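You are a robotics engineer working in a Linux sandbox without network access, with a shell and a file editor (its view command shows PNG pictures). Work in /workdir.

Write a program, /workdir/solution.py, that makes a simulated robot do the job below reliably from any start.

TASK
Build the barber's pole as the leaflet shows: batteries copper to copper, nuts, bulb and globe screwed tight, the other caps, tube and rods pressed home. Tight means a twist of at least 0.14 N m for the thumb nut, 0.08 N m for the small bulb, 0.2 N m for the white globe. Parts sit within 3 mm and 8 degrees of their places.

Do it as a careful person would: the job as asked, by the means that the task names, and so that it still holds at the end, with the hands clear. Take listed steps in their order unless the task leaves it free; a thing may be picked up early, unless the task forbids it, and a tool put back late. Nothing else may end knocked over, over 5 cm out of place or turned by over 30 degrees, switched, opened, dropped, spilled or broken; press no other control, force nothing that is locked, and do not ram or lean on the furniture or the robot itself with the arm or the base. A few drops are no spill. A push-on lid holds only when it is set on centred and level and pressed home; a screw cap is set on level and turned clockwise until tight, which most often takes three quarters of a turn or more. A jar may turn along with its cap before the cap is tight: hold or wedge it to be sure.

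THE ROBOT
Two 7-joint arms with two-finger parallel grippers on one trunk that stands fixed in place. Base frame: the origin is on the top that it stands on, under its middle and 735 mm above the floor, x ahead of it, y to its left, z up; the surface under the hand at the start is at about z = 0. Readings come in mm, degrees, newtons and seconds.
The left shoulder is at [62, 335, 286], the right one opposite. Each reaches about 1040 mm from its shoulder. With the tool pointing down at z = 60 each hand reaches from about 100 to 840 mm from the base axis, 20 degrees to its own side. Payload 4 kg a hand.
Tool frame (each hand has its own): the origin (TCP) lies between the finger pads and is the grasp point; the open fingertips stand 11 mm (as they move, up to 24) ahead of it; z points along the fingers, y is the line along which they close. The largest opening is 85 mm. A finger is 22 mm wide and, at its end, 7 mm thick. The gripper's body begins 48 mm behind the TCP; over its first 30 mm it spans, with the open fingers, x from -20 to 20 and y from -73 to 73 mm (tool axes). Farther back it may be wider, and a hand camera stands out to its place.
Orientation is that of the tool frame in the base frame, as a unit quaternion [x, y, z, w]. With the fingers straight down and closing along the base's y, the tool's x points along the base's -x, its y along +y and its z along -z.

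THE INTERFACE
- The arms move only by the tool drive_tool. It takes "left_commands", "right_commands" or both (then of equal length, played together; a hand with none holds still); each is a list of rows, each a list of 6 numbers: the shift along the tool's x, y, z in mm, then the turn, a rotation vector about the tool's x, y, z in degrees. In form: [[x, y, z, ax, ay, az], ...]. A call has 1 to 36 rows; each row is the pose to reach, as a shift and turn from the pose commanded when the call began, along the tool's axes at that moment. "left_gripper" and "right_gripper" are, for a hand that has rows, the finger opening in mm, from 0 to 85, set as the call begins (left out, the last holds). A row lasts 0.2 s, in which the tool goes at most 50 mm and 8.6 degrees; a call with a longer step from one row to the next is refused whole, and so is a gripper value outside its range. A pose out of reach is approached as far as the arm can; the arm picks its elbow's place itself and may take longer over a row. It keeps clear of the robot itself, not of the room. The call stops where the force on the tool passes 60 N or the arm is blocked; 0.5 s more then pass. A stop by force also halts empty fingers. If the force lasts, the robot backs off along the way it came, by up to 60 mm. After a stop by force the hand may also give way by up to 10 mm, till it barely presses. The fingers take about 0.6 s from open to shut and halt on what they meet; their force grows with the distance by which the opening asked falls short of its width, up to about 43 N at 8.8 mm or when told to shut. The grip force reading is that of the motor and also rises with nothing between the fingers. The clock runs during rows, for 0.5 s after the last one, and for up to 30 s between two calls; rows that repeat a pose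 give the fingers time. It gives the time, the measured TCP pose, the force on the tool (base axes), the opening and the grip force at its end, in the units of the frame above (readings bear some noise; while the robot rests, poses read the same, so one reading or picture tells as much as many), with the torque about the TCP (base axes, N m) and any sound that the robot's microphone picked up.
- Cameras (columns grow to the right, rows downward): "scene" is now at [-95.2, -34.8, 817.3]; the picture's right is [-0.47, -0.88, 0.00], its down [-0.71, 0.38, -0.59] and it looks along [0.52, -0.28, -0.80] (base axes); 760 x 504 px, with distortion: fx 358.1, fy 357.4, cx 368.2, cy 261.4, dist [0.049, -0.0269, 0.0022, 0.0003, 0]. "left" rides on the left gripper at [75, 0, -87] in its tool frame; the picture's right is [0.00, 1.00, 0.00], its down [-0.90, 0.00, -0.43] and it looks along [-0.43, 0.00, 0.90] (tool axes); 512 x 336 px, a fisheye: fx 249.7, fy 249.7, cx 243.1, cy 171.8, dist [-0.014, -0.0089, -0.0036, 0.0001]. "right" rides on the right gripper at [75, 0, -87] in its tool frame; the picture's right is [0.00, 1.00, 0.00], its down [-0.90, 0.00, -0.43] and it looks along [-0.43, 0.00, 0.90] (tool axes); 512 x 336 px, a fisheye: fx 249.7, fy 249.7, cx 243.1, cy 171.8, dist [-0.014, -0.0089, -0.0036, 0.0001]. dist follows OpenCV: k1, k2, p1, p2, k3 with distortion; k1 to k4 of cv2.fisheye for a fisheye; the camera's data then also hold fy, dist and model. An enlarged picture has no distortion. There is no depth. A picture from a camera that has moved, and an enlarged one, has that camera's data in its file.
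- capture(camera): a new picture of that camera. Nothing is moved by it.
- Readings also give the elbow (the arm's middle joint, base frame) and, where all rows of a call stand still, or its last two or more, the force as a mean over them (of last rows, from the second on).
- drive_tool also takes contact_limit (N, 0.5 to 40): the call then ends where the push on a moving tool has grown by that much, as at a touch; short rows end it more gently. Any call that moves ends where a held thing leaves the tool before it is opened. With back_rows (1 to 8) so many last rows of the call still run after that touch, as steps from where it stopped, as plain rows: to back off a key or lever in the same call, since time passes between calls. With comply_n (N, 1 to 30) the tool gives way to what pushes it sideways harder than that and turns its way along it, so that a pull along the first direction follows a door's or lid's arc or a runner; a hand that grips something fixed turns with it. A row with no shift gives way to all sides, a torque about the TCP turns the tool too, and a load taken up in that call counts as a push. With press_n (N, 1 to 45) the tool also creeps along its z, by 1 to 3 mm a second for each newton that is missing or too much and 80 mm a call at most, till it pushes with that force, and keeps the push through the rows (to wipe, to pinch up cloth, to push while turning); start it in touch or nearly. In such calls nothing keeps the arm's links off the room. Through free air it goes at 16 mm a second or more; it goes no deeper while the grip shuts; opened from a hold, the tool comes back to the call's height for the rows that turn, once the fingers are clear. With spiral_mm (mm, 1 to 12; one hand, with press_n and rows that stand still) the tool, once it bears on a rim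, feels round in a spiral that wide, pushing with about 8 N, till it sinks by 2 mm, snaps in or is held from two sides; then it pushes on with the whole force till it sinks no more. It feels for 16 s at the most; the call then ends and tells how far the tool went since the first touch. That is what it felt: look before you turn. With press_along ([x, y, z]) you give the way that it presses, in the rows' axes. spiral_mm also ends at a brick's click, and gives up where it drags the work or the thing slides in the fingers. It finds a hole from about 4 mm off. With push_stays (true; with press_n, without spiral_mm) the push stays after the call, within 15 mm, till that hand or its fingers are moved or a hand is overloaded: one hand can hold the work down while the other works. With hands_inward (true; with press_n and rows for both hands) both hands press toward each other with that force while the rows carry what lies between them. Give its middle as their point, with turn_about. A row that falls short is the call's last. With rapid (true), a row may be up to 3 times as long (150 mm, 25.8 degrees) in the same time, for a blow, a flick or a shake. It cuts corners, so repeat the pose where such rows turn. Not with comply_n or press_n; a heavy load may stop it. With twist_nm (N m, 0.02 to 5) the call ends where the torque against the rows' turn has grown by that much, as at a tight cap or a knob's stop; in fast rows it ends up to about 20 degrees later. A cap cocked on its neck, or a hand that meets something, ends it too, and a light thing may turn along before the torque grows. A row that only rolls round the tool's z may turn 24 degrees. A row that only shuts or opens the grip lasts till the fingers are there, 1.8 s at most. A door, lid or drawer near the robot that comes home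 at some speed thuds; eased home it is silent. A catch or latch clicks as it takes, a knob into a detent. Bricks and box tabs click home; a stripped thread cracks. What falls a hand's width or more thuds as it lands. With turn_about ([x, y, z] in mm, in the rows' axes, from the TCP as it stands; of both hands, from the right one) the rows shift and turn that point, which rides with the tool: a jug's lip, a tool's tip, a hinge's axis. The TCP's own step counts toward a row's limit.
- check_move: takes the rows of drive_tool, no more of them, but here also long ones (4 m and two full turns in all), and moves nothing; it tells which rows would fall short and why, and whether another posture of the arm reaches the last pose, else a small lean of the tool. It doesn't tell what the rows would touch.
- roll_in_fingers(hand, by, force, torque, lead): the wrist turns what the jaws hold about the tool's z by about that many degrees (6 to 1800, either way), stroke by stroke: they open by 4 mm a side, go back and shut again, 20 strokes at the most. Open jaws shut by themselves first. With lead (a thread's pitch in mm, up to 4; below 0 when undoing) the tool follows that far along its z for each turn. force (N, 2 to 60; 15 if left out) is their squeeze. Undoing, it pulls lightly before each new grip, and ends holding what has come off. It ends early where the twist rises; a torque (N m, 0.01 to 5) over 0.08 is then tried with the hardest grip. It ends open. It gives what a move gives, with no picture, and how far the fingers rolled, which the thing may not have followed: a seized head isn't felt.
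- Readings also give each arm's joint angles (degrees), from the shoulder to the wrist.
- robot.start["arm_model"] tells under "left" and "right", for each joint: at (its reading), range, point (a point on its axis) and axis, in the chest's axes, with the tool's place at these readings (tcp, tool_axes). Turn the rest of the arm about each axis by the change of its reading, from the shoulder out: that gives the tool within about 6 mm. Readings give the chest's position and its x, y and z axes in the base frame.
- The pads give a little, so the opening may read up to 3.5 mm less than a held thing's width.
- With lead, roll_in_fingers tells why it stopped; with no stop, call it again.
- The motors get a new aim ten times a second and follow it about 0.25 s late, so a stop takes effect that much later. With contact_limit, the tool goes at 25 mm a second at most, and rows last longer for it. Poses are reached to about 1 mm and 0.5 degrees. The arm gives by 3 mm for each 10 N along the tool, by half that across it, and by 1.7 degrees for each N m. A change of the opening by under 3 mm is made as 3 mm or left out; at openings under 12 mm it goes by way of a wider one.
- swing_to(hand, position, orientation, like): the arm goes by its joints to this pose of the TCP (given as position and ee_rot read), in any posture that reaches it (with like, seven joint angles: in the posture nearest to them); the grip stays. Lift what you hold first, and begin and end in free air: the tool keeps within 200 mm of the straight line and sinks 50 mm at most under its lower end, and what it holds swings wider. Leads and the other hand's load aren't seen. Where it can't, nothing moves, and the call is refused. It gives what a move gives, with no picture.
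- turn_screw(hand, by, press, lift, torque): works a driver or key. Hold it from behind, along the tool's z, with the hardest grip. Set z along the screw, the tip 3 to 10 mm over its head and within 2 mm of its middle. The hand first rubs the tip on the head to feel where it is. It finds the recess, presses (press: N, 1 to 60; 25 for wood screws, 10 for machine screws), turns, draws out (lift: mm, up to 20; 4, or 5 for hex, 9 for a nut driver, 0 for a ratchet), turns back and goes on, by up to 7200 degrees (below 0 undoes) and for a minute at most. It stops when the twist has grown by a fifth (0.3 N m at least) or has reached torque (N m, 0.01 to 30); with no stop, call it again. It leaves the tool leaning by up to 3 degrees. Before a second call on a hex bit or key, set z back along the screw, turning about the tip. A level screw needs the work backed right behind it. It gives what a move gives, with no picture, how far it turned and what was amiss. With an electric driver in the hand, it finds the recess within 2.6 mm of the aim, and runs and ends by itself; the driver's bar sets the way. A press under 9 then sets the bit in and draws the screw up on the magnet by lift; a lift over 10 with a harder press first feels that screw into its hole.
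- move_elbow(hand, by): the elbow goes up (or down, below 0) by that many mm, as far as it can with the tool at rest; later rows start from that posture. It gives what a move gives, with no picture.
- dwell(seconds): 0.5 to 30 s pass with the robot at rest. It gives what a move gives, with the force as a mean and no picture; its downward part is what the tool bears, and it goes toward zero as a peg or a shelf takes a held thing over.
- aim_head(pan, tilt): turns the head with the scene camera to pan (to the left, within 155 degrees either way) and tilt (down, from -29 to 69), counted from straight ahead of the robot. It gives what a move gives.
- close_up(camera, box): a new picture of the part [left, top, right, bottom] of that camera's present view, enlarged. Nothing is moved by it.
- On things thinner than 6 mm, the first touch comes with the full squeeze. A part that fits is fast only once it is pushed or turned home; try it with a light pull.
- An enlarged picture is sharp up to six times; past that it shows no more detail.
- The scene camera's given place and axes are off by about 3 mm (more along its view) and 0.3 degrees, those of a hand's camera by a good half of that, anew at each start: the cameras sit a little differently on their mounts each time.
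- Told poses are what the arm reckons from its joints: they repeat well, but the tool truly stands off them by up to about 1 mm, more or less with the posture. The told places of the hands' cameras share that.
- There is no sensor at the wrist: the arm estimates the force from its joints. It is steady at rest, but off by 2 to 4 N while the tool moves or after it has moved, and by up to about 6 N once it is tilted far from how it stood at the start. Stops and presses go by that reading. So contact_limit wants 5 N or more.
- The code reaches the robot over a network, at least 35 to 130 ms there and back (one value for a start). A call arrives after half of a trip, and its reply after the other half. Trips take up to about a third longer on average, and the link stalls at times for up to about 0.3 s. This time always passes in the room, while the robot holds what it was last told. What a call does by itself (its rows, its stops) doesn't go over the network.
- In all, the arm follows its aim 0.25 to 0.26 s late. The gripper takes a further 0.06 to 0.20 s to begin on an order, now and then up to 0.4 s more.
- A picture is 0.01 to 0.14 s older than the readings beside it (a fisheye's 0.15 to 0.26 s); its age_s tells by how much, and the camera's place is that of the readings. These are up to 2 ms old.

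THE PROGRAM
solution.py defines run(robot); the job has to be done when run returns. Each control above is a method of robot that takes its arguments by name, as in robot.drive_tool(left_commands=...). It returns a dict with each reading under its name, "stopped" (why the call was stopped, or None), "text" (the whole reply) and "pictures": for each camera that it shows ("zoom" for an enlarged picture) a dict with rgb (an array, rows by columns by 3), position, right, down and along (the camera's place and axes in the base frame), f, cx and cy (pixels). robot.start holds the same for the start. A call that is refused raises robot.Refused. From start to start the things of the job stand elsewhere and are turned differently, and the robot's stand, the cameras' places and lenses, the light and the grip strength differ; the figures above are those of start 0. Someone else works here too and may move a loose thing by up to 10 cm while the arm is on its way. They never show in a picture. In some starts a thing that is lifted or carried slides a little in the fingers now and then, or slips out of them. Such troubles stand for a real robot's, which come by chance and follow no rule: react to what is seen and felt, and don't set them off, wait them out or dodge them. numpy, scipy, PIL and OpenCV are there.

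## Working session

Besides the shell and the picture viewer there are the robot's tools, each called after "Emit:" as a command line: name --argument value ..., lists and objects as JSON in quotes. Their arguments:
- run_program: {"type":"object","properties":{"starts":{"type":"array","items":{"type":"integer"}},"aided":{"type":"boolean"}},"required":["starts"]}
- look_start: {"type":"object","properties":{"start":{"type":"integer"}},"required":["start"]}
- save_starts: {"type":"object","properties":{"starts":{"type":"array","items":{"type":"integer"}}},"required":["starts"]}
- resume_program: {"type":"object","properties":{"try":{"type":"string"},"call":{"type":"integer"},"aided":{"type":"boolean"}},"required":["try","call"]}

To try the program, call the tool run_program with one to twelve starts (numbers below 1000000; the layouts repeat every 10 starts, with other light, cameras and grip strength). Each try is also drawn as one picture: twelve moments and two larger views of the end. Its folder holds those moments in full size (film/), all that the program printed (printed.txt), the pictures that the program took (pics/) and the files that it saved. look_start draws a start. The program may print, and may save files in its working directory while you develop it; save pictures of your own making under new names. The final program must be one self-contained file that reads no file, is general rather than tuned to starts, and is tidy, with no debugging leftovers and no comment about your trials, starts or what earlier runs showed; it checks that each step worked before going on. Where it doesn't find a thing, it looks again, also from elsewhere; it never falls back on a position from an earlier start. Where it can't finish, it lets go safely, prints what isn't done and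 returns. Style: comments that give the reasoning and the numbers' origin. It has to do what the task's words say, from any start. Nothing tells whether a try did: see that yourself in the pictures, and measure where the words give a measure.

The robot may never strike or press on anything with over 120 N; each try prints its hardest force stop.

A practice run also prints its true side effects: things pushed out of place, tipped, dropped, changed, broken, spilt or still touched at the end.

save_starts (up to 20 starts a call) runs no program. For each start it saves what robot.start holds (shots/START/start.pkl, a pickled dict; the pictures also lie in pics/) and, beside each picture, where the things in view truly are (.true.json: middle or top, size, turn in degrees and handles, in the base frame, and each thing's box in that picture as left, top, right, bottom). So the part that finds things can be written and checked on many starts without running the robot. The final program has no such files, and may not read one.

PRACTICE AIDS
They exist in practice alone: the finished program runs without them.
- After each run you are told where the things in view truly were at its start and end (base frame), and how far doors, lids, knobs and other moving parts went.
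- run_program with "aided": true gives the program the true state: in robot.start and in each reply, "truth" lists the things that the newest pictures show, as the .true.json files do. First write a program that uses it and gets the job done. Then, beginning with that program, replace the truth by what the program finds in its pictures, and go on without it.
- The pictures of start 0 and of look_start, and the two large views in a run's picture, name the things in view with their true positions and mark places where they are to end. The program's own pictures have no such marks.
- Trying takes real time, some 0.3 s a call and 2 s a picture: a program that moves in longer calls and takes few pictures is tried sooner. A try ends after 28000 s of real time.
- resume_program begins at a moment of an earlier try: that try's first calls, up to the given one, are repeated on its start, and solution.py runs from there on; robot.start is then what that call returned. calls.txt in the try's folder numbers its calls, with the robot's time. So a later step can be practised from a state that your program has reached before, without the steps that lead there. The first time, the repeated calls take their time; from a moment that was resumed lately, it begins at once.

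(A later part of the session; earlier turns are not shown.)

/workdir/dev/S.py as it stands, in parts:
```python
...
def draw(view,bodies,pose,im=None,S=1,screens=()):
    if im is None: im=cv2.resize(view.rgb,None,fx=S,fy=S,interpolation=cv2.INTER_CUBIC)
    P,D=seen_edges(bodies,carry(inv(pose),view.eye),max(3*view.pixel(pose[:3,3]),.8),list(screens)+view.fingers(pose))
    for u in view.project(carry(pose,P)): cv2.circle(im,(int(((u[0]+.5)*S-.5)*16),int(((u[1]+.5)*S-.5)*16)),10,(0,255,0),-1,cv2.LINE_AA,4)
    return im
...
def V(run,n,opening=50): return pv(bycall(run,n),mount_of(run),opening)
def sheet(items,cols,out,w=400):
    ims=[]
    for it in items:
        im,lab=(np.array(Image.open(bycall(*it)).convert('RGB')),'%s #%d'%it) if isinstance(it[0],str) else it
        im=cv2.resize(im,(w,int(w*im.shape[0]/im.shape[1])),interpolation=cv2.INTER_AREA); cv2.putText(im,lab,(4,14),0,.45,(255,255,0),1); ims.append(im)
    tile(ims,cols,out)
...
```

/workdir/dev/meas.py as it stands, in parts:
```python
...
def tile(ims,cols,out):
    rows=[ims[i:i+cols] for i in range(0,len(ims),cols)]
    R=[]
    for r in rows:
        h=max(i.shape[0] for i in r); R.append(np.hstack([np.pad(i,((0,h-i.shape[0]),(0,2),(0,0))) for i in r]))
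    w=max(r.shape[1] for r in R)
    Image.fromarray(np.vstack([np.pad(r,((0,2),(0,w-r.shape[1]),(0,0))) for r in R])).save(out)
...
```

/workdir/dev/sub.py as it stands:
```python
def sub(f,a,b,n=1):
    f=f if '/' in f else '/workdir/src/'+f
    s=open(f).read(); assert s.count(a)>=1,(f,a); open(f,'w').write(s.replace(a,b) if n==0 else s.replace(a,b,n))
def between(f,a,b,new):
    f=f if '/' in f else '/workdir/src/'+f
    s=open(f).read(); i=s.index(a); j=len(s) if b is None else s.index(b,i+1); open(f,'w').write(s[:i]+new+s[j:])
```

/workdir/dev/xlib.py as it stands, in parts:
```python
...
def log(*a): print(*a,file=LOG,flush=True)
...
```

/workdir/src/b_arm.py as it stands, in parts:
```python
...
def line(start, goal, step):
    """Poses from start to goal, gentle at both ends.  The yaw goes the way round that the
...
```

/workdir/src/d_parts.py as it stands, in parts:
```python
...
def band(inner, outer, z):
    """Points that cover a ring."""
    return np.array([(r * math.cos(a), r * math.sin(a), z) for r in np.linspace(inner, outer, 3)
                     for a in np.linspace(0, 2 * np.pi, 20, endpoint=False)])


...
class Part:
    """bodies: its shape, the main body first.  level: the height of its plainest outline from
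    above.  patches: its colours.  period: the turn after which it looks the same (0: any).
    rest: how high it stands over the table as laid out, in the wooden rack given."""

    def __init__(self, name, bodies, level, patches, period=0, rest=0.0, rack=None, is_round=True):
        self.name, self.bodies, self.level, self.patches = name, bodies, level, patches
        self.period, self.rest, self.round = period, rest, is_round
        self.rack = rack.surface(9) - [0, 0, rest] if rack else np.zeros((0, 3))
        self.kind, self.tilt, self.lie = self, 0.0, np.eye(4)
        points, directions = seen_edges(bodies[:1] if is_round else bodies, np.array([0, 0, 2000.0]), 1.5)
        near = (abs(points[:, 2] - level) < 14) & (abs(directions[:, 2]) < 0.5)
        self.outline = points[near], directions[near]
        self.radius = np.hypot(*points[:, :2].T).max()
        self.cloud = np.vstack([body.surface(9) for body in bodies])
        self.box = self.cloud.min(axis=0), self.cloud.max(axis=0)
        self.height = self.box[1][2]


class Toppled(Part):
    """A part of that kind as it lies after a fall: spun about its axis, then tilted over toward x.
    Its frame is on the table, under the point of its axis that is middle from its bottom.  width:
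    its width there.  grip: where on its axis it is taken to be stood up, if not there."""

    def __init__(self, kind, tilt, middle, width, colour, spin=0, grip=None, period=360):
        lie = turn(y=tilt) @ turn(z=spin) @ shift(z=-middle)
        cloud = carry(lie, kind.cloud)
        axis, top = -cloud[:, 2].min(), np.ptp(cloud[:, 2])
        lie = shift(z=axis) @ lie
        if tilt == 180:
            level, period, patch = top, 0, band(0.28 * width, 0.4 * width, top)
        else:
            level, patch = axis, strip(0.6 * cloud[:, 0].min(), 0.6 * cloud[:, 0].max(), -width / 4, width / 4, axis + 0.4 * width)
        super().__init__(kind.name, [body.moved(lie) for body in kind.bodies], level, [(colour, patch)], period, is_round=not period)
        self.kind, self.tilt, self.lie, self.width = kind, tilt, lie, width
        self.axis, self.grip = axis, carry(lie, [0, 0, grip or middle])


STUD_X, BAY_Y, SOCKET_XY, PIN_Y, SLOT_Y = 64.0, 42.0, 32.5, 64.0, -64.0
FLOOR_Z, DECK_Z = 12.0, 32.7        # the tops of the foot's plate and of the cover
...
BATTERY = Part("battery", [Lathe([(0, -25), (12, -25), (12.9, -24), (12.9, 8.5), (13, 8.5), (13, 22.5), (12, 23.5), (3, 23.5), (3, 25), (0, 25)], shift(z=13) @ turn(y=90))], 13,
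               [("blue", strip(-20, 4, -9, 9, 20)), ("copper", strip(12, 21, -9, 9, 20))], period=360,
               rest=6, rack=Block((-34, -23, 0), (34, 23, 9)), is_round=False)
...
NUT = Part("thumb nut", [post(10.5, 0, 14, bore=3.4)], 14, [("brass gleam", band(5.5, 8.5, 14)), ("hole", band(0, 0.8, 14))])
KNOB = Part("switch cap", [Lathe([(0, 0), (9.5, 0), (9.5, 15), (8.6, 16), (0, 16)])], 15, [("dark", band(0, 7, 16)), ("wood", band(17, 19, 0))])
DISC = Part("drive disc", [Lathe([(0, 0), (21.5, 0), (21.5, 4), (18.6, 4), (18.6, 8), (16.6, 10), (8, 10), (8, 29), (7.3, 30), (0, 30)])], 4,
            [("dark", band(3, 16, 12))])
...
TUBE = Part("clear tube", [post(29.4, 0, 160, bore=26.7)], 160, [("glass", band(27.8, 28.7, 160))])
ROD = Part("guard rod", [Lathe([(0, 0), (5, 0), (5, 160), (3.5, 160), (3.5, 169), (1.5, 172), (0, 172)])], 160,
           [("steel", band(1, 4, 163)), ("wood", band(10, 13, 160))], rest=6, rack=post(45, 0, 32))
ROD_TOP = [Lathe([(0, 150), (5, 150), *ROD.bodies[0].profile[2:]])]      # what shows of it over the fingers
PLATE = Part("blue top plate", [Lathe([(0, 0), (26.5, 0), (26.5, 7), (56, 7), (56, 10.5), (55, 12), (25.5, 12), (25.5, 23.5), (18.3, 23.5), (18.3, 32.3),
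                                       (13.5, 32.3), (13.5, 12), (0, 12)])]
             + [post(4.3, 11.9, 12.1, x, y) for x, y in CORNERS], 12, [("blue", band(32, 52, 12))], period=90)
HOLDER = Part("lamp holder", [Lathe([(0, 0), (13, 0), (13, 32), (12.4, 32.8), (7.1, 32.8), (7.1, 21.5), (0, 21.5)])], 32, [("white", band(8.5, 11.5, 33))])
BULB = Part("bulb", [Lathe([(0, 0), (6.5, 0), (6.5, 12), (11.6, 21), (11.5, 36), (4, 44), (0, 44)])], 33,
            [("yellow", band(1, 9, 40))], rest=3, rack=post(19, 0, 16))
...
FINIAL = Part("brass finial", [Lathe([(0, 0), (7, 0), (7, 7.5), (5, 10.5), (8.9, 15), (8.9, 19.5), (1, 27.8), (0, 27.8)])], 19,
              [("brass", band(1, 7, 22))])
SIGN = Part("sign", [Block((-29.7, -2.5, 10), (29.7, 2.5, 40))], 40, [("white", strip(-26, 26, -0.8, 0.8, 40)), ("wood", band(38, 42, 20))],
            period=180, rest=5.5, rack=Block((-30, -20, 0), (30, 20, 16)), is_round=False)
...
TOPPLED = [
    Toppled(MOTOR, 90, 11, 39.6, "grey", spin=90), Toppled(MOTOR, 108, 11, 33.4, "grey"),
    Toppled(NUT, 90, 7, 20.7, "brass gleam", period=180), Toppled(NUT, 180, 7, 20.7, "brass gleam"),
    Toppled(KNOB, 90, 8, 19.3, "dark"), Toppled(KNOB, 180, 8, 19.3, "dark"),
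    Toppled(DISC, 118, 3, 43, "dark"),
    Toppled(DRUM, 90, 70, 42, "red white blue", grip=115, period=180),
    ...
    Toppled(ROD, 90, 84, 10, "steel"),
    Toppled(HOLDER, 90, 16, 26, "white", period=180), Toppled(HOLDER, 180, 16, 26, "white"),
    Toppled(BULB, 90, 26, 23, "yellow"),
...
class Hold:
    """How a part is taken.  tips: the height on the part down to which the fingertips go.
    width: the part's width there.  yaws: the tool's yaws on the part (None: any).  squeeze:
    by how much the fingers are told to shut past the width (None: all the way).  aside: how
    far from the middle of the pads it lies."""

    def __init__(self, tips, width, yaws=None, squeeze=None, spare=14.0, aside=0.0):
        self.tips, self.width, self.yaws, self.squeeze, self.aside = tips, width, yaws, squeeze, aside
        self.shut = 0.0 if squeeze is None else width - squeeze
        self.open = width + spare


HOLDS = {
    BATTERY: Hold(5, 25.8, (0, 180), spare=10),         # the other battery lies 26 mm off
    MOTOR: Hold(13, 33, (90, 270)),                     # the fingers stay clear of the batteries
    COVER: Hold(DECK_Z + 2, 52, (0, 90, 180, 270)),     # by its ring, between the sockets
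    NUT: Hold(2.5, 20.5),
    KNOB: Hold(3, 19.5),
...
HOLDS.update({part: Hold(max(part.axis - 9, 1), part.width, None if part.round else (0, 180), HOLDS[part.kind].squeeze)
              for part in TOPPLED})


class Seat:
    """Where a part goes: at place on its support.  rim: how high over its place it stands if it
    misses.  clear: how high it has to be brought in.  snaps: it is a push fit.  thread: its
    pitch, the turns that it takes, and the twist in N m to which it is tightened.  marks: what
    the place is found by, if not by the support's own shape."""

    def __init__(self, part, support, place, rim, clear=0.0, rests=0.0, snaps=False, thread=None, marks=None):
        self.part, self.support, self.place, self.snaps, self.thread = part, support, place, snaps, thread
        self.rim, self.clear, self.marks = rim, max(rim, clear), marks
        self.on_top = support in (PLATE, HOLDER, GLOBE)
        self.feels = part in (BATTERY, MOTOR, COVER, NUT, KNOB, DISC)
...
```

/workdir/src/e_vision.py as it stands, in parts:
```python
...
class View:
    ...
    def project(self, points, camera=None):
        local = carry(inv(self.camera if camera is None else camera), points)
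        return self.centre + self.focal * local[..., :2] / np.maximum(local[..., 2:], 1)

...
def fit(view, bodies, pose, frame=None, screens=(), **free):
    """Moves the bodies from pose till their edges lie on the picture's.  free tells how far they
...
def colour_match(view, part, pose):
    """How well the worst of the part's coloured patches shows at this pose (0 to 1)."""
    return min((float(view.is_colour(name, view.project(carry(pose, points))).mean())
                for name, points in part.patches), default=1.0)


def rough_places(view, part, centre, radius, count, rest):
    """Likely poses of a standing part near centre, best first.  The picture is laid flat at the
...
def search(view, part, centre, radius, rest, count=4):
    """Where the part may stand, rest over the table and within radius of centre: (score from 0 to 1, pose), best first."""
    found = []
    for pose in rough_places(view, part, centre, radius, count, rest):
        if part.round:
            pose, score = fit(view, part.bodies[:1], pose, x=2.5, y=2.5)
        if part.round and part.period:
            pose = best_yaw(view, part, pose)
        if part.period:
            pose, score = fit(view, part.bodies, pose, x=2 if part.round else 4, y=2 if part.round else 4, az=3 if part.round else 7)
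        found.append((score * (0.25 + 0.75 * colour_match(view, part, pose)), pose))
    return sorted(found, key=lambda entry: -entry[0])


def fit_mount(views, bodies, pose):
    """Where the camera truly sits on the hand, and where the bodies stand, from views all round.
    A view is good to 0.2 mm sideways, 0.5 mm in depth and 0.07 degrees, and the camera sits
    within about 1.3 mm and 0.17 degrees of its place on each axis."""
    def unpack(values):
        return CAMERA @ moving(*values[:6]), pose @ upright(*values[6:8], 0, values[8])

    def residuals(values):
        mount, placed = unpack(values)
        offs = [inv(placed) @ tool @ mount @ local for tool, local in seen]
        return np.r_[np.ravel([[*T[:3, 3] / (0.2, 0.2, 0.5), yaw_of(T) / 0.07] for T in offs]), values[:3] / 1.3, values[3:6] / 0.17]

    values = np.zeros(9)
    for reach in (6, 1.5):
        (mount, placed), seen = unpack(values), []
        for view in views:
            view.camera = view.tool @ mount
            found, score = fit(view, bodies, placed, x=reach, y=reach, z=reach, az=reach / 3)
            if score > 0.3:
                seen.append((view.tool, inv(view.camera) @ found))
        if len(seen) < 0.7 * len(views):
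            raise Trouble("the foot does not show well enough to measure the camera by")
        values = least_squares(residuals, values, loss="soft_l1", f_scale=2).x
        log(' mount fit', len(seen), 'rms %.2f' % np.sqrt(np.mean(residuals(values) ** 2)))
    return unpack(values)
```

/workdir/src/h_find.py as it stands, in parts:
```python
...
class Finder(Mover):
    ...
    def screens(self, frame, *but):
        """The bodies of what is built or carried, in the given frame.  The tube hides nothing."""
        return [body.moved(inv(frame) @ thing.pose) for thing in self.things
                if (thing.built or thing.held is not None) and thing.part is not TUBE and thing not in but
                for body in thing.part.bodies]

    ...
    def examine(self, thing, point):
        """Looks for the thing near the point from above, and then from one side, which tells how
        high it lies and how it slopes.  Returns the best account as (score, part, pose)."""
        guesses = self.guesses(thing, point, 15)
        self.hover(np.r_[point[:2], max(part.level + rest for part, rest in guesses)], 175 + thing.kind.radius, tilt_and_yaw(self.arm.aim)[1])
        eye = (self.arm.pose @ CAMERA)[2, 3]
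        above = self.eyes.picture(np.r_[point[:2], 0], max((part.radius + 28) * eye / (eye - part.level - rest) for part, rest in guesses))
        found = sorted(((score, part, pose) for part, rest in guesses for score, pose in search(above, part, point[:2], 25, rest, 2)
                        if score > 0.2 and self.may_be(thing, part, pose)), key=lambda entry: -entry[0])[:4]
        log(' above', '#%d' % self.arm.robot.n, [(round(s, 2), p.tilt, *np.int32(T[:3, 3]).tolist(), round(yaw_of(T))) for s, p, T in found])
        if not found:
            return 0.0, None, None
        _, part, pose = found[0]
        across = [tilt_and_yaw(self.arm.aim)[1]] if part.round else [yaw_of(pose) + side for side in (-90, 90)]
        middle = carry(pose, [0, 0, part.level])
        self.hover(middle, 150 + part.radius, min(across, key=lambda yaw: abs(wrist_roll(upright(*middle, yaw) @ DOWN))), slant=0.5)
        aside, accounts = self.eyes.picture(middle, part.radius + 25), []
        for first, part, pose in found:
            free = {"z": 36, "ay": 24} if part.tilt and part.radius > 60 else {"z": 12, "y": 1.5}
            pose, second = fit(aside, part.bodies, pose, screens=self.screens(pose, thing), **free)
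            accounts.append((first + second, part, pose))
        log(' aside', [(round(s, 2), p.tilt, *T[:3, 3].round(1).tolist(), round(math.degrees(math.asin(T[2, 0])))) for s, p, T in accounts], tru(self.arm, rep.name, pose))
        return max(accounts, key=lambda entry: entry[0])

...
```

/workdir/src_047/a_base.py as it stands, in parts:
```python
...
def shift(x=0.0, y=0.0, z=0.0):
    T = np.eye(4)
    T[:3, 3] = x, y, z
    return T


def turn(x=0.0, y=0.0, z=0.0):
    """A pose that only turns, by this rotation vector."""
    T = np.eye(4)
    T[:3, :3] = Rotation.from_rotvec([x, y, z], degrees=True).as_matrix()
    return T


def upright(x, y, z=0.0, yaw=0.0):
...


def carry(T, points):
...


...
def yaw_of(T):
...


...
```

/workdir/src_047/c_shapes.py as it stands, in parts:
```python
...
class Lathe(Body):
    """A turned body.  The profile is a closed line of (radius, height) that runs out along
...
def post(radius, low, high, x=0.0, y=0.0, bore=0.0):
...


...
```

View /workdir/pics/a.png

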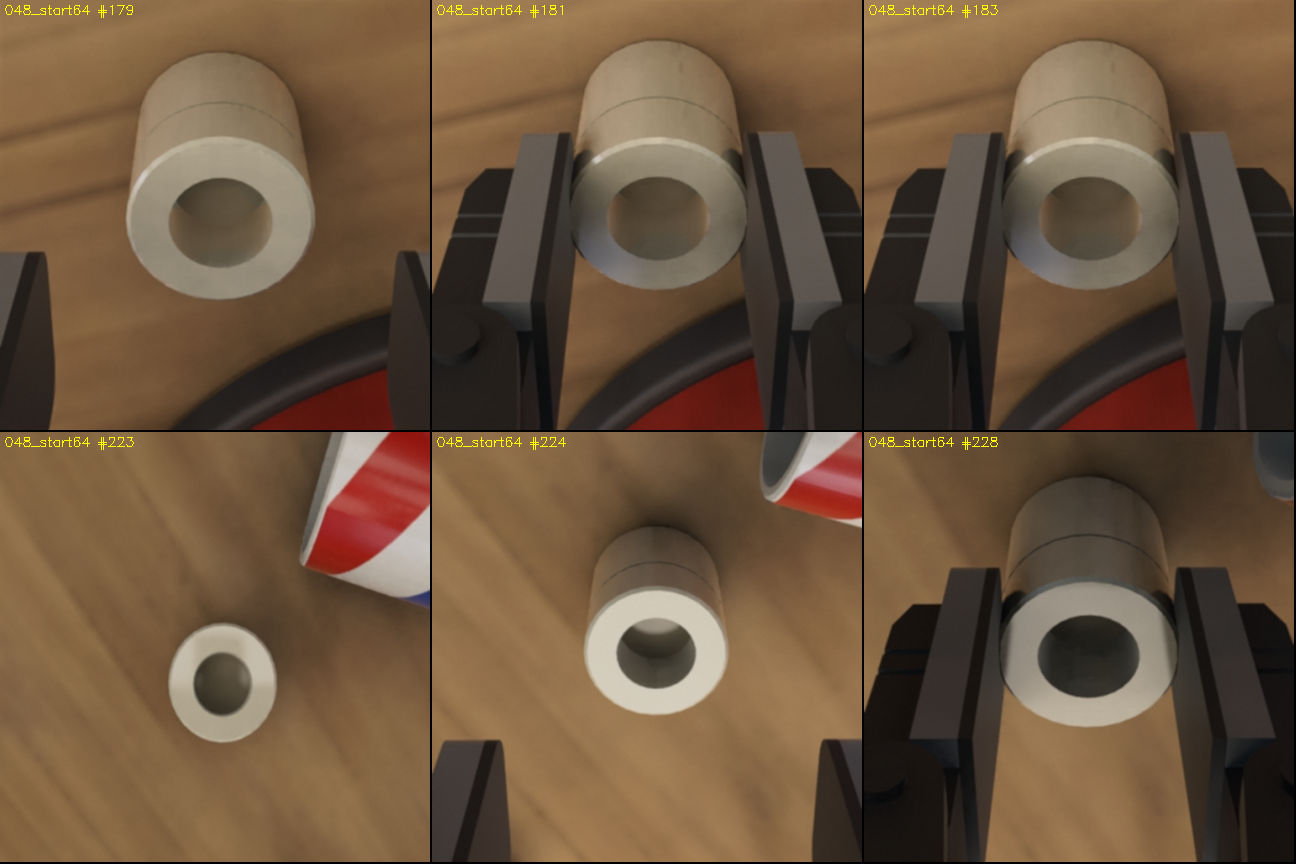

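```bash
cd /workdir; cp -r src src_048; cd dev; cat sub.py; cat > p49.py <<'E'
from sub import *
d='../src/d_parts.py'
sub(d,'''    rest: how high it stands over the table as laid out, in the wooden rack given."""
''','''    rest: how high it stands over the table as laid out, in the wooden rack given."""
''')
sub(d,'''        self.height = self.box[1][2]
''','''        self.height = self.box[1][2]
        self.top = bodies           # what shows of it in the fingers
        self.room = 22 if self.height > 100 else 14     # left under it: a long part can slide that far and stay held
        rolls = len(bodies) == 1 and isinstance(bodies[0], Lathe) and not is_round
        self.slopes = ["ay"] if rolls else ["ax", "ay"] if self.height < 100 else []    # how it may lean on something
''')
sub(d,'''    its width there.  grip: where on its axis it is taken to be stood up, if not there."""

    def __init__(self, kind, tilt, middle, width, colour, spin=0, grip=None, period=360):''','''    its width there.  grip: where on its axis it is taken to be stood up, if not there.  ribbed:
    it shows lines along its axis, which tell its heading better than its squat outline."""

    def __init__(self, kind, tilt, middle, width, colour, spin=0, grip=None, period=360, ribbed=False):''')
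sub(d,'''        self.axis, self.grip = axis, carry(lie, [0, 0, grip or middle])
''','''        self.axis, self.grip = axis, carry(lie, [0, 0, grip or middle])
        if ribbed:
            self.outline = np.vstack([self.outline[0], patch]), np.vstack([self.outline[1], np.tile([1, 0, 0], (len(patch), 1))])
''')
sub(d,'''ROD_TOP = [Lathe([(0, 150), (5, 150), *ROD.bodies[0].profile[2:]])]      # what shows of it over the fingers
''','''ROD.top = [Lathe([(0, 150), (5, 150), *ROD.bodies[0].profile[2:]])]
TUBE.top = [post(29.4, 110, 160, bore=26.7)]        # lower down, its wall bends the view
''')
sub(d,'''[Lathe([(0, 0), (13, 0), (13, 32), (12.4, 32.8), (7.1, 32.8), (7.1, 21.5), (0, 21.5)])], 32, [("white", band(8.5, 11.5, 33))])''',
'''[Lathe([(0, 0), (13, 0), (13, 20.7), (12.8, 21), (13, 21.3), (13, 32), (12.4, 32.8), (7.1, 32.8), (7.1, 21.5), (0, 21.5)])],
              32, [("white", band(8.5, 11.5, 33))])''')
sub(d,'''Toppled(NUT, 90, 7, 20.7, "brass gleam", period=180)''','''Toppled(NUT, 90, 7, 20.7, "brass gleam", period=180, ribbed=True)''')
sub(d,'''Toppled(KNOB, 90, 8, 19.3, "dark")''','''Toppled(KNOB, 90, 8, 19.3, "dark", period=180, ribbed=True)''')
sub(d,'''Toppled(HOLDER, 90, 16, 26, "white", period=180)''','''Toppled(HOLDER, 90, 16, 26, "white")''')
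sub(d,'''    far from the middle of the pads it lies."""

    def __init__(self, tips, width, yaws=None, squeeze=None, spare=14.0, aside=0.0):
        self.tips, self.width, self.yaws, self.squeeze, self.aside = tips, width, yaws, squeeze, aside
''','''    far from the middle of the pads it lies.  along: where on the part's x axis."""

    def __init__(self, tips, width, yaws=None, squeeze=None, spare=14.0, aside=0.0, along=0.0):
        self.tips, self.width, self.yaws, self.squeeze, self.aside, self.along = tips, width, yaws, squeeze, aside, along
''')
sub(d,'''              for part in TOPPLED})
''','''              for part in TOPPLED})


def holds_of(part):
    """The usual hold, and others for a part that has rolled up to something: a long one nearer
    to its ends, a short one end to end."""
    hold, (low, high) = HOLDS[part], (corner[0] for corner in part.box)
    if part.round or not (part.tilt or part is BATTERY):
        return [hold]
    if high - low > 100:
        return [hold] + [Hold(hold.tips, hold.width, hold.yaws, hold.squeeze, along=share * high) for share in (0.35, -0.35, 0.65, -0.65)]
    return [hold, Hold(hold.tips, high - low, (90, 270), spare=10, along=(low + high) / 2)]
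''')

v='../src/e_vision.py'
sub(v,'''def fit_mount(''','''def weigh(above, aside, part, pose, screens):
    """Holds a pose that was found from above against a view from the side: as it is, and as if the
    part were propped on something.  Returns the better as (score from 0 to 2, pose).  With its
    greater freedom, a propped pose gains up to 0.15 by chance."""
    def score(at):
        edges = sum(fit(view, part.bodies, at, screens=screens, y=1, z=2)[1] for view in (above, aside))
        return edges * (0.25 + 0.75 * colour_match(above, part, at))

    propped = pose
    for share in (1, 0.3, 0.15):
        middle = upright(*carry(propped, [0, 0, part.level]), yaw_of(propped))
        propped, _ = fit(aside, part.bodies, propped, middle, screens, z=share * (14 + part.radius / 4), **dict.fromkeys(part.slopes, share * 24))
        propped, _ = fit(above, part.bodies, propped, middle, screens, x=4, y=4, **({"az": 4} if part.period else {}))
    return max((score(pose), pose), (score(propped) - 0.15, propped), key=lambda entry: entry[0])


def fit_mount(''')

h='../src/h_find.py'
between(h,'''        for first, part, pose in found:
            free =''','''        log(' aside',''','''        for _, part, pose in found:
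            score, pose = weigh(above, aside, part, pose, self.screens(pose, thing))
            accounts.append((score, part, pose))
''')
E
cat ../src/h_find.py | grep -n "aside', \[" ; PYTHONPATH=. python p49.py; sed -n '/def examine/,/def find(/p' ../src/h_find.py
```

```text
def sub(f,a,b,n=1):
    f=f if '/' in f else '/workdir/src/'+f
    s=open(f).read(); assert s.count(a)>=1,(f,a); open(f,'w').write(s.replace(a,b) if n==0 else s.replace(a,b,n))
def between(f,a,b,new):
    f=f if '/' in f else '/workdir/src/'+f
    s=open(f).read(); i=s.index(a); j=len(s) if b is None else s.index(b,i+1); open(f,'w').write(s[:i]+new+s[j:])
168:        log(' aside', [(round(s, 2), p.tilt, *T[:3, 3].round(1).tolist(), round(math.degrees(math.asin(T[2, 0])))) for s, p, T in accounts], tru(self.arm, rep.name, pose))
    def examine(self, thing, point):
        """Looks for the thing near the point from above, and then from one side, which tells how
        high it lies and how it slopes.  Returns the best account as (score, part, pose)."""
        guesses = self.guesses(thing, point, 15)
        self.hover(np.r_[point[:2], max(part.level + rest for part, rest in guesses)], 175 + thing.kind.radius, tilt_and_yaw(self.arm.aim)[1])
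        eye = (self.arm.pose @ CAMERA)[2, 3]
        above = self.eyes.picture(np.r_[point[:2], 0], max((part.radius + 28) * eye / (eye - part.level - rest) for part, rest in guesses))
        found = sorted(((score, part, pose) for part, rest in guesses for score, pose in search(above, part, point[:2], 25, rest, 2)
                        if score > 0.2 and self.may_be(thing, part, pose)), key=lambda entry: -entry[0])[:4]
        log(' above', '#%d' % self.arm.robot.n, [(round(s, 2), p.tilt, *np.int32(T[:3, 3]).tolist(), round(yaw_of(T))) for s, p, T in found])
        if not found:
            return 0.0, None, None
        _, part, pose = found[0]
        across = [tilt_and_yaw(self.arm.aim)[1]] if part.round else [yaw_of(pose) + side for side in (-90, 90)]
        middle = carry(pose, [0, 0, part.level])
        self.hover(middle, 150 + part.radius, min(across, key=lambda yaw: abs(wrist_roll(upright(*middle, yaw) @ DOWN))), slant=0.5)
        aside, accounts = self.eyes.picture(middle, part.radius + 25), []
        for _, part, pose in found:
            score, pose = weigh(above, aside, part, pose, self.screens(pose, thing))
            accounts.append((score, part, pose))
        log(' aside', [(round(s, 2), p.tilt, *T[:3, 3].round(1).tolist(), round(math.degrees(math.asin(T[2, 0])))) for s, p, T in accounts], tru(self.arm, rep.name, pose))
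        return max(accounts, key=lambda entry: entry[0])

    def find(self, thing):
```

```bash
cd /workdir/dev; cat > p50.py <<'E'
from sub import *
v='../src/e_vision.py'
sub(v,'''    found = []
    for pose in rough_places(view, part, centre, radius, count, rest):
''','''    found, poses = [], rough_places(view, part, centre, radius, count, rest)
    if part.tilt and part.period == 360 and radius < 50:    # the ends differ too little for the rough search
        poses += [pose @ shift(x=part.box[0][0] + part.box[1][0]) @ turn(z=180) for pose in poses]
    for pose in poses:
''')
E
PYTHONPATH=. python p50.py; cat > t40.py <<'E'
from S import *
r='048_start62'; q='048_start64'; p='048_start65'
CASES=[(r,79,NUT,(586,-160)),(r,104,BULB,(449,-32)),(r,121,BULB,(683,-310)),(r,135,BULB,(684,-311)),(r,179,KNOB,(480,-21)),(r,198,KNOB,(669,-375)),(r,241,KNOB,(667,-372)),(r,307,DISC,(461,3)),(r,368,FINIAL,(433,-57)),(r,381,FINIAL,(433,-52)),
(q,108,SIGN,(618,-247)),(q,138,SIGN,(646,-298)),(q,194,HOLDER,(490,-84)),(q,209,HOLDER,(644,-262)),(q,223,HOLDER,(644,-262)),(q,273,ROD,(580,-168)),(q,291,ROD,(509,-165)),(q,309,ROD,(189,-183)),(p,84,BATTERY,(756,-431)),(p,127,BATTERY,(756,-431))]
def one(c):
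    run,n,kind,pt=c; t=time.process_time()
    above,aside=V(run,n),V(run,n+1); pt=np.array(pt)+[5,-6]
    guesses=[(k,0.) for k in [kind]+[x for x in TOPPLED if x.kind is kind and x.tilt<180]]
    found=sorted(((s,part,pose) for part,rest in guesses for s,pose in search(above,part,pt,25,rest,2) if s>.2),key=lambda e:-e[0])[:4]
    acc=[(*weigh(above,aside,part,pose,()),part,s) for s,part,pose in found]
    txt='%d %s %.1fs '%(n,kind.name,time.process_time()-t)+' | '.join('%.2f>%.2f t%d %.0f %.0f z%.1f y%.0f s%.0f'%(s0,s,part.tilt,*T[:3,3],yaw_of(T),math.degrees(math.acos(min(T[2,2],1)))) for s,T,part,s0 in acc)
    s,T,part,_=max(acc,key=lambda e:e[0])
    return txt,[(draw(v,part.bodies,T),str(n)) for v in (above,aside)]
from multiprocessing import Pool
if __name__=='__main__':
    cs=[c for c in CASES if len(sys.argv)<2 or str(c[1]) in sys.argv[1:]]
    R=Pool(3).map(one,cs,1)
    for t,_ in R: print(t)
    sheet([i for _,ims in R for i in ims],8 if len(R)>6 else 4,'/workdir/pics/a.png',200 if len(R)>6 else 400)
E
python t40.py
```

```text
multiprocessing.pool.RemoteTraceback: 
"""
Traceback (most recent call last):
  File "/workdir/dev/t40.py", line 12, in one
    s,T,part,_=max(acc,key=lambda e:e[0])
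               ~~~^^^^^^^^^^^^^^^^^^^^^^^
ValueError: max() iterable argument is empty
"""

The above exception was the direct cause of the following exception:

Traceback (most recent call last):
  File "/workdir/dev/t40.py", line 17, in <module>
    R=Pool(3).map(one,cs,1)
ValueError: max() iterable argument is empty
```

```bash
cd /workdir/dev; nproc; sed -i "s/^    s,T,part,_=max(acc/    if not acc: return txt,[(above.rgb,'none'),(aside.rgb,'none')]\n    s,T,part,_=max(acc/" t40.py; python t40.py
```

```text
2
79 thumb nut 0.5s 0.27>0.46 t0 584 -164 z0.0 y0 s0
104 bulb 0.8s 0.28>0.49 t0 444 -33 z-17.4 y-0 s9 | 0.21>0.50 t0 433 -32 z-16.6 y-2 s27
121 bulb 0.8s 0.26>0.49 t0 680 -315 z-21.3 y-1 s11 | 0.23>0.35 t0 682 -318 z0.0 y0 s0
135 bulb 0.9s 0.73>1.65 t0 684 -312 z0.0 y0 s0 | 0.20>0.34 t0 693 -320 z10.4 y4 s30
179 switch cap 0.9s 0.48>0.89 t0 481 -19 z0.0 y0 s0 | 0.47>0.77 t0 477 -25 z0.0 y0 s0
198 switch cap 0.9s 0.48>0.90 t0 668 -378 z0.0 y0 s0 | 0.42>0.88 t0 668 -372 z0.0 y0 s0
241 switch cap 0.8s 0.43>0.85 t0 666 -371 z2.0 y0 s8 | 0.41>0.92 t0 666 -370 z0.0 y0 s0
307 drive disc 1.1s 0.75>1.41 t0 461 3 z0.0 y0 s0
368 brass finial 0.7s 0.45>0.74 t0 431 -55 z0.0 y0 s0 | 0.24>0.52 t0 434 -69 z0.0 y0 s0
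381 brass finial 0.4s 0.87>1.74 t0 433 -53 z0.0 y0 s0
108 sign 0.9s 0.22>0.43 t0 609 -249 z-0.5 y130 s9
138 sign 1.1s 0.93>1.79 t0 645 -298 z0.0 y171 s0 | 0.43>0.68 t0 626 -295 z0.0 y171 s0
194 lamp holder 0.2s 
209 lamp holder 0.9s 0.22>0.36 t0 644 -264 z0.0 y0 s0
223 lamp holder 0.9s 0.71>1.53 t0 644 -261 z0.0 y0 s0
273 guard rod 0.1s 
291 guard rod 0.1s 
309 guard rod 0.1s 
84 battery 1.3s 0.40>0.97 t0 757 -432 z4.4 y135 s11
127 battery 1.3s 0.39>0.67 t0 755 -428 z0.0 y135 s0
```

View /workdir/pics/a.png

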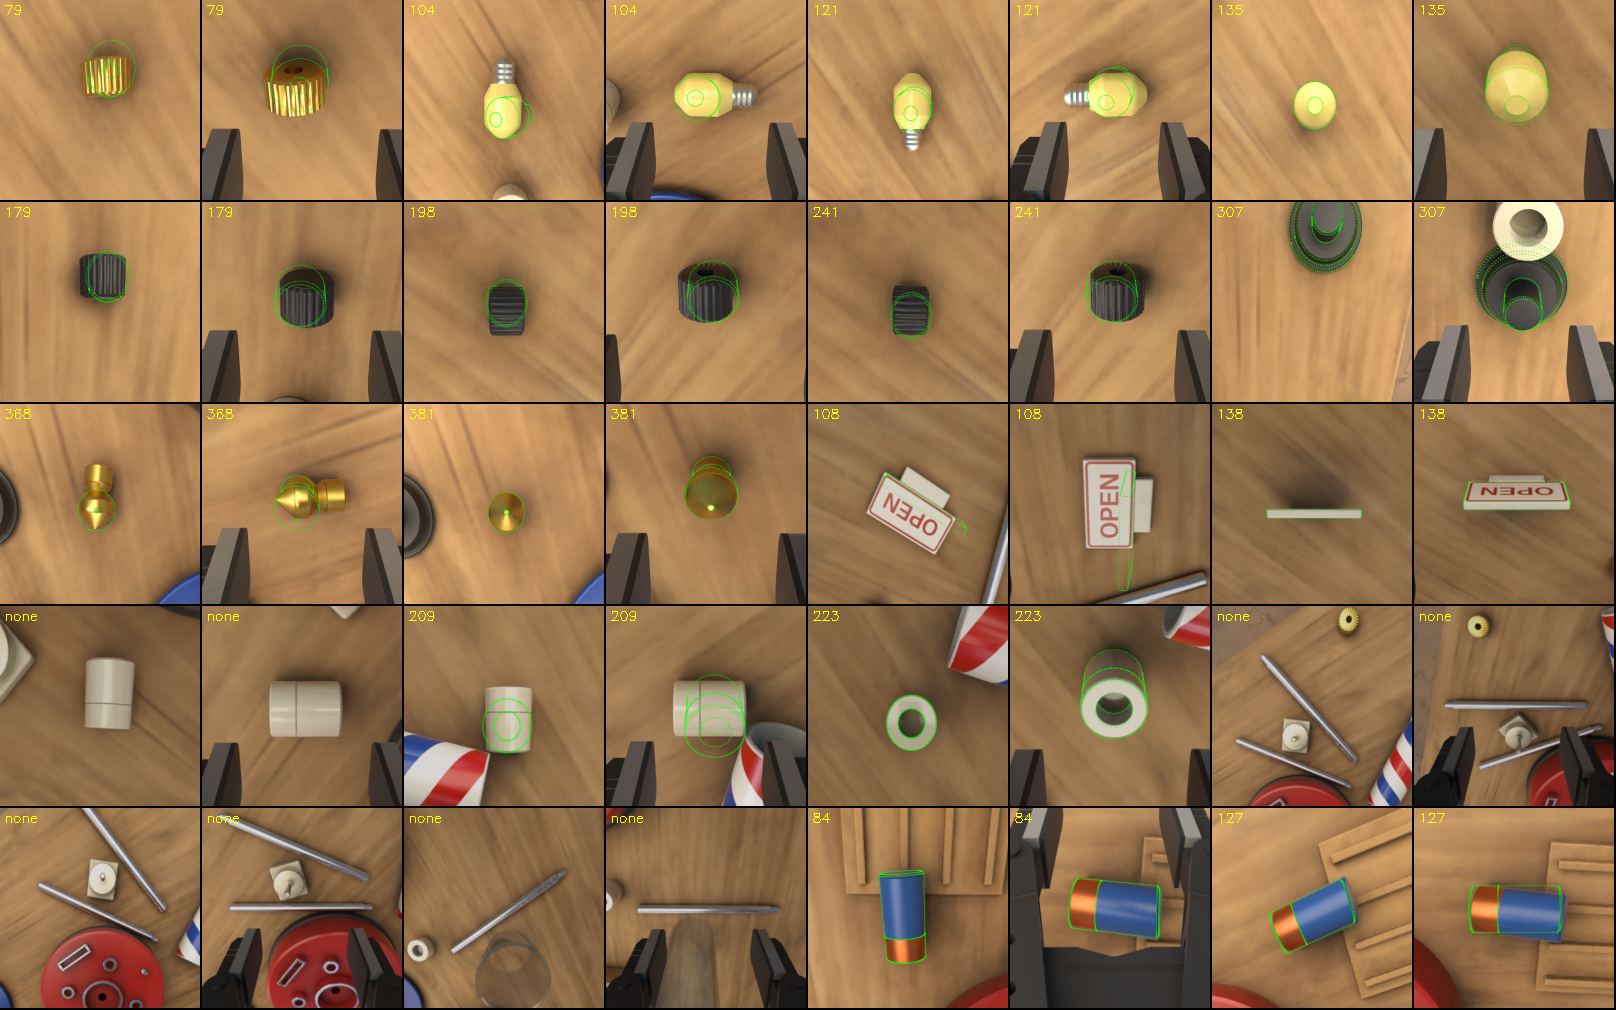

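```bash
cd /workdir/dev; sed -i "s/run,n,kind,pt=c;/run,n,kind,pt=CASES[c];/; s/cs=\[c for c in CASES if/cs=[i for i,c in enumerate(CASES) if/; s/Pool(3)/Pool(2)/" t40.py; python t40.py
```

```text
79 thumb nut 1.2s 0.67>1.35 t90 585 -160 z0.0 y105 s0 | 0.39>1.09 t90 585 -160 z-2.8 y105 s2 | 0.27>0.46 t0 584 -164 z0.0 y0 s0
104 bulb 1.7s 0.40>0.76 t90 449 -33 z0.0 y98 s0 | 0.28>0.49 t0 444 -33 z-17.4 y-0 s9 | 0.21>0.50 t0 433 -32 z-16.6 y-2 s27
121 bulb 1.6s 0.39>0.81 t90 683 -310 z-0.9 y-81 s4 | 0.26>0.49 t0 680 -315 z-21.3 y-1 s11 | 0.23>0.35 t0 682 -318 z0.0 y0 s0
135 bulb 1.4s 0.73>1.65 t0 684 -312 z0.0 y0 s0 | 0.20>0.34 t0 693 -320 z10.4 y4 s30
179 switch cap 1.7s 0.64>1.33 t90 480 -21 z0.0 y140 s0 | 0.48>0.89 t0 481 -19 z0.0 y0 s0 | 0.47>0.77 t0 477 -25 z0.0 y0 s0 | 0.33>1.18 t90 479 -21 z0.2 y140 s1
198 switch cap 1.5s 0.72>1.32 t90 668 -375 z0.0 y169 s0 | 0.48>0.90 t0 668 -378 z0.0 y0 s0 | 0.46>1.03 t90 666 -375 z-1.3 y169 s7 | 0.42>0.88 t0 668 -372 z0.0 y0 s0
241 switch cap 2.3s 0.74>1.36 t90 666 -372 z0.0 y169 s0 | 0.47>1.05 t90 665 -372 z-0.7 y169 s6 | 0.43>0.85 t0 666 -371 z2.0 y0 s8 | 0.41>0.92 t0 666 -370 z0.0 y0 s0
307 drive disc 3.1s 0.75>1.41 t0 461 3 z0.0 y0 s0 | 0.32>0.55 t118 457 -2 z0.0 y31 s0 | 0.27>0.58 t118 465 5 z-11.1 y-162 s21 | 0.20>0.45 t118 456 4 z-14.9 y-24 s25
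368 brass finial 1.8s 0.55>1.13 t83 433 -58 z0.0 y115 s0 | 0.45>0.74 t0 431 -55 z0.0 y0 s0 | 0.24>0.52 t0 434 -69 z0.0 y0 s0
381 brass finial 1.4s 0.87>1.74 t0 433 -53 z0.0 y0 s0 | 0.24>0.44 t83 436 -53 z0.0 y-175 s0
108 sign 2.3s 0.76>1.43 t90 620 -244 z0.0 y40 s0 | 0.69>1.29 t90 623 -241 z0.0 y-140 s0 | 0.32>0.63 t90 609 -230 z0.0 y39 s0 | 0.31>0.61 t90 612 -228 z0.0 y-141 s0
138 sign 1.7s 0.93>1.79 t0 645 -298 z0.0 y171 s0 | 0.43>0.68 t0 626 -295 z0.0 y171 s0
194 lamp holder 3.0s 0.65>1.39 t90 490 -85 z0.0 y78 s0 | 0.46>0.89 t90 490 -83 z0.0 y-102 s0 | 0.32>0.68 t90 488 -94 z0.0 y-102 s0 | 0.28>0.50 t90 487 -97 z0.0 y78 s0
209 lamp holder 3.3s 0.66>1.39 t90 644 -262 z0.0 y99 s0 | 0.43>0.88 t90 644 -262 z0.0 y-80 s0 | 0.32>0.68 t90 646 -273 z0.0 y-80 s0 | 0.28>0.50 t90 646 -274 z0.0 y100 s0
223 lamp holder 1.7s 0.71>1.53 t0 644 -261 z0.0 y0 s0
273 guard rod 1.5s 0.45>0.94 t90 579 -169 z0.1 y-120 s1 | 0.45>0.99 t90 579 -169 z-0.3 y60 s1
291 guard rod 1.3s 0.26>0.75 t90 508 -165 z-7.6 y84 s1 | 0.26>0.50 t90 505 -162 z0.0 y-96 s0
309 guard rod 1.5s 0.50>1.11 t90 191 -183 z0.0 y-132 s0 | 0.44>0.99 t90 189 -185 z0.0 y48 s0
84 battery 1.5s 0.40>0.97 t0 757 -432 z4.4 y135 s11
127 battery 1.3s 0.39>0.67 t0 755 -428 z0.0 y135 s0
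```

View /workdir/pics/a.png

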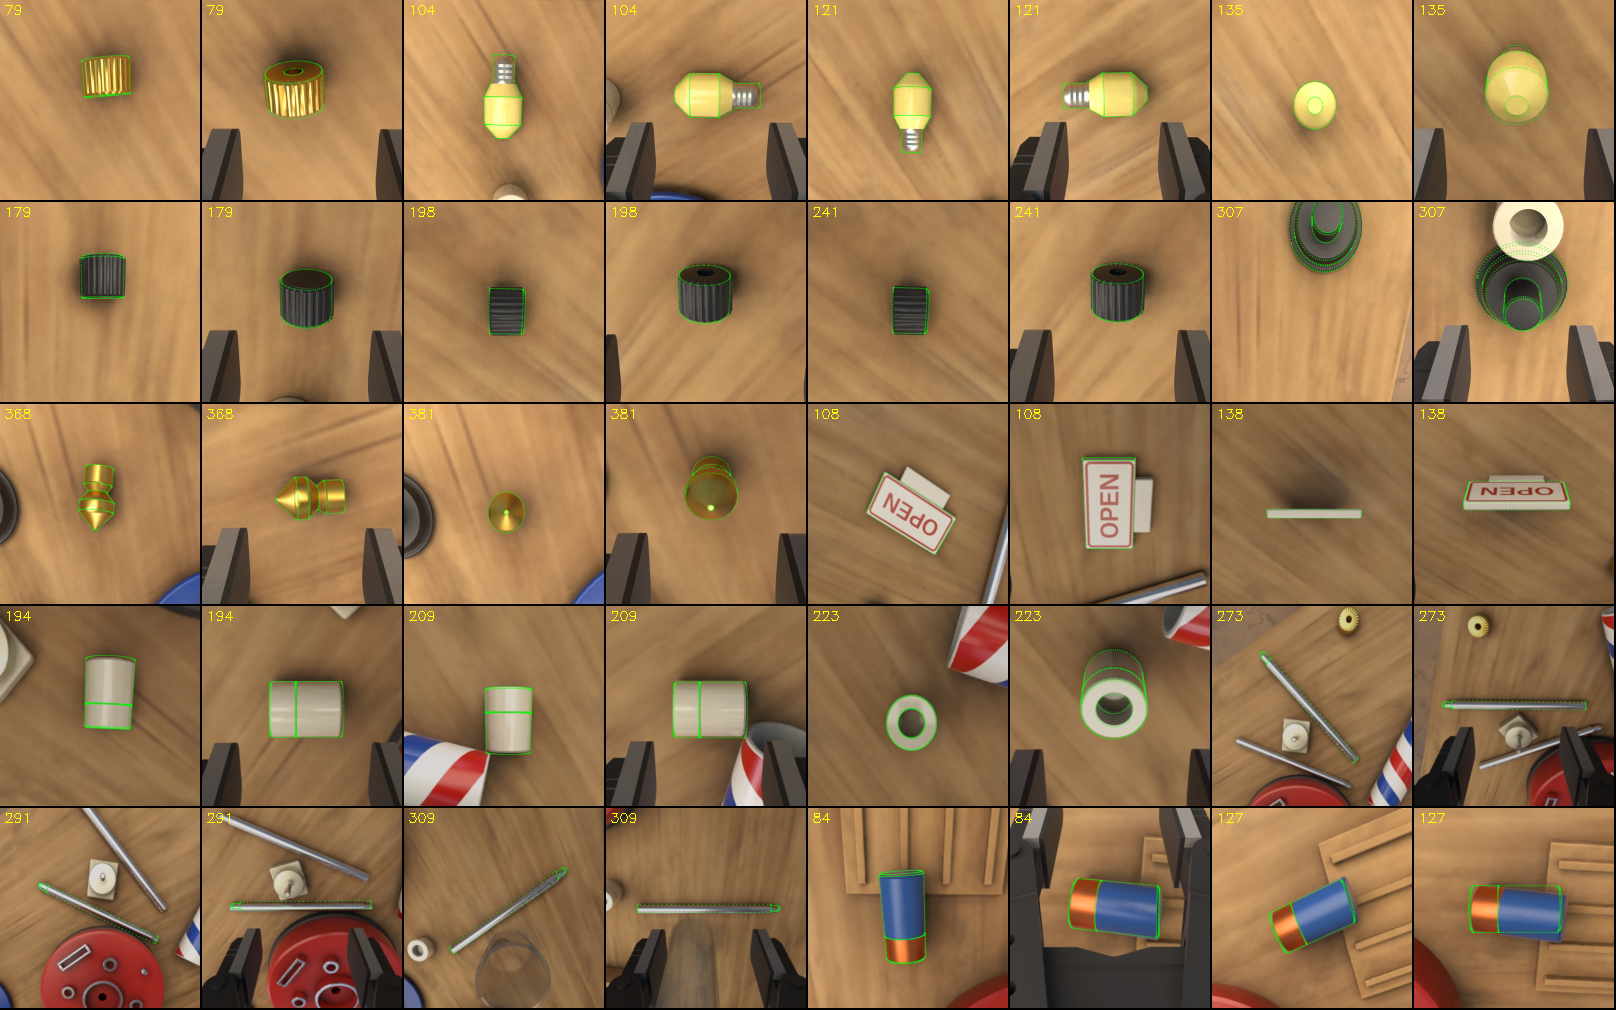

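```bash
cd /workdir/dev; python - <<'E'
from S import *
import meas
r='048_start62'; q='048_start64'
def flat(v,P,ru,rv,S,lab):
    a=np.arange(ru[0],ru[1],1/S); b=np.arange(rv[1],rv[0],-1/S); A,B=np.meshgrid(a,b)
    uv=v.project(carry(P,np.dstack([A,B,0*A]))).astype(np.float32); im=cv2.remap(v.rgb,uv[...,0],uv[...,1],cv2.INTER_CUBIC); g=im.copy()
    for x in range(math.ceil(ru[0]/5)*5,int(ru[1]),5): X=int((x-ru[0])*S); cv2.line(g,(X,0),(X,999),(0,255,255),1); x%10 or cv2.putText(im,str(x),(X-8,im.shape[0]-4),0,.4,(255,255,255),1)
    for y in range(math.ceil(rv[0]/5)*5,int(rv[1]),5): Y=int((rv[1]-y)*S); cv2.line(g,(0,Y),(9999,Y),(0,255,255),1); y%10 or cv2.putText(im,str(y),(2,Y+4),0,.4,(255,255,255),1)
    return cv2.addWeighted(im,.8,g,.2,0)
ims=[flat(V(r,104),upright(449,-33,11.6,98)@shift(x=-26),(-5,50),(-15,15),11,''),flat(V(q,108),upright(620,-244,5,40)@shift(x=-23),(-5,50),(-33,33),6,'')]
ims+=[flat(V(q,n),upright(x,y,5,w),(-95,95),(-12,12),6.5,'') for n,x,y,w in ((273,580,-168,61),(274,580,-168,61),(291,509,-165,84),(292,509,-165,84),(309,190,-183,48),(310,190,-183,48))]
h=ims[0].shape[0]; ims[1]=ims[1]
tile(ims[:2],2,'/workdir/pics/a.png'); tile(ims[2:],1,'/workdir/pics/b.png')
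E
```

```text
(no output)
```

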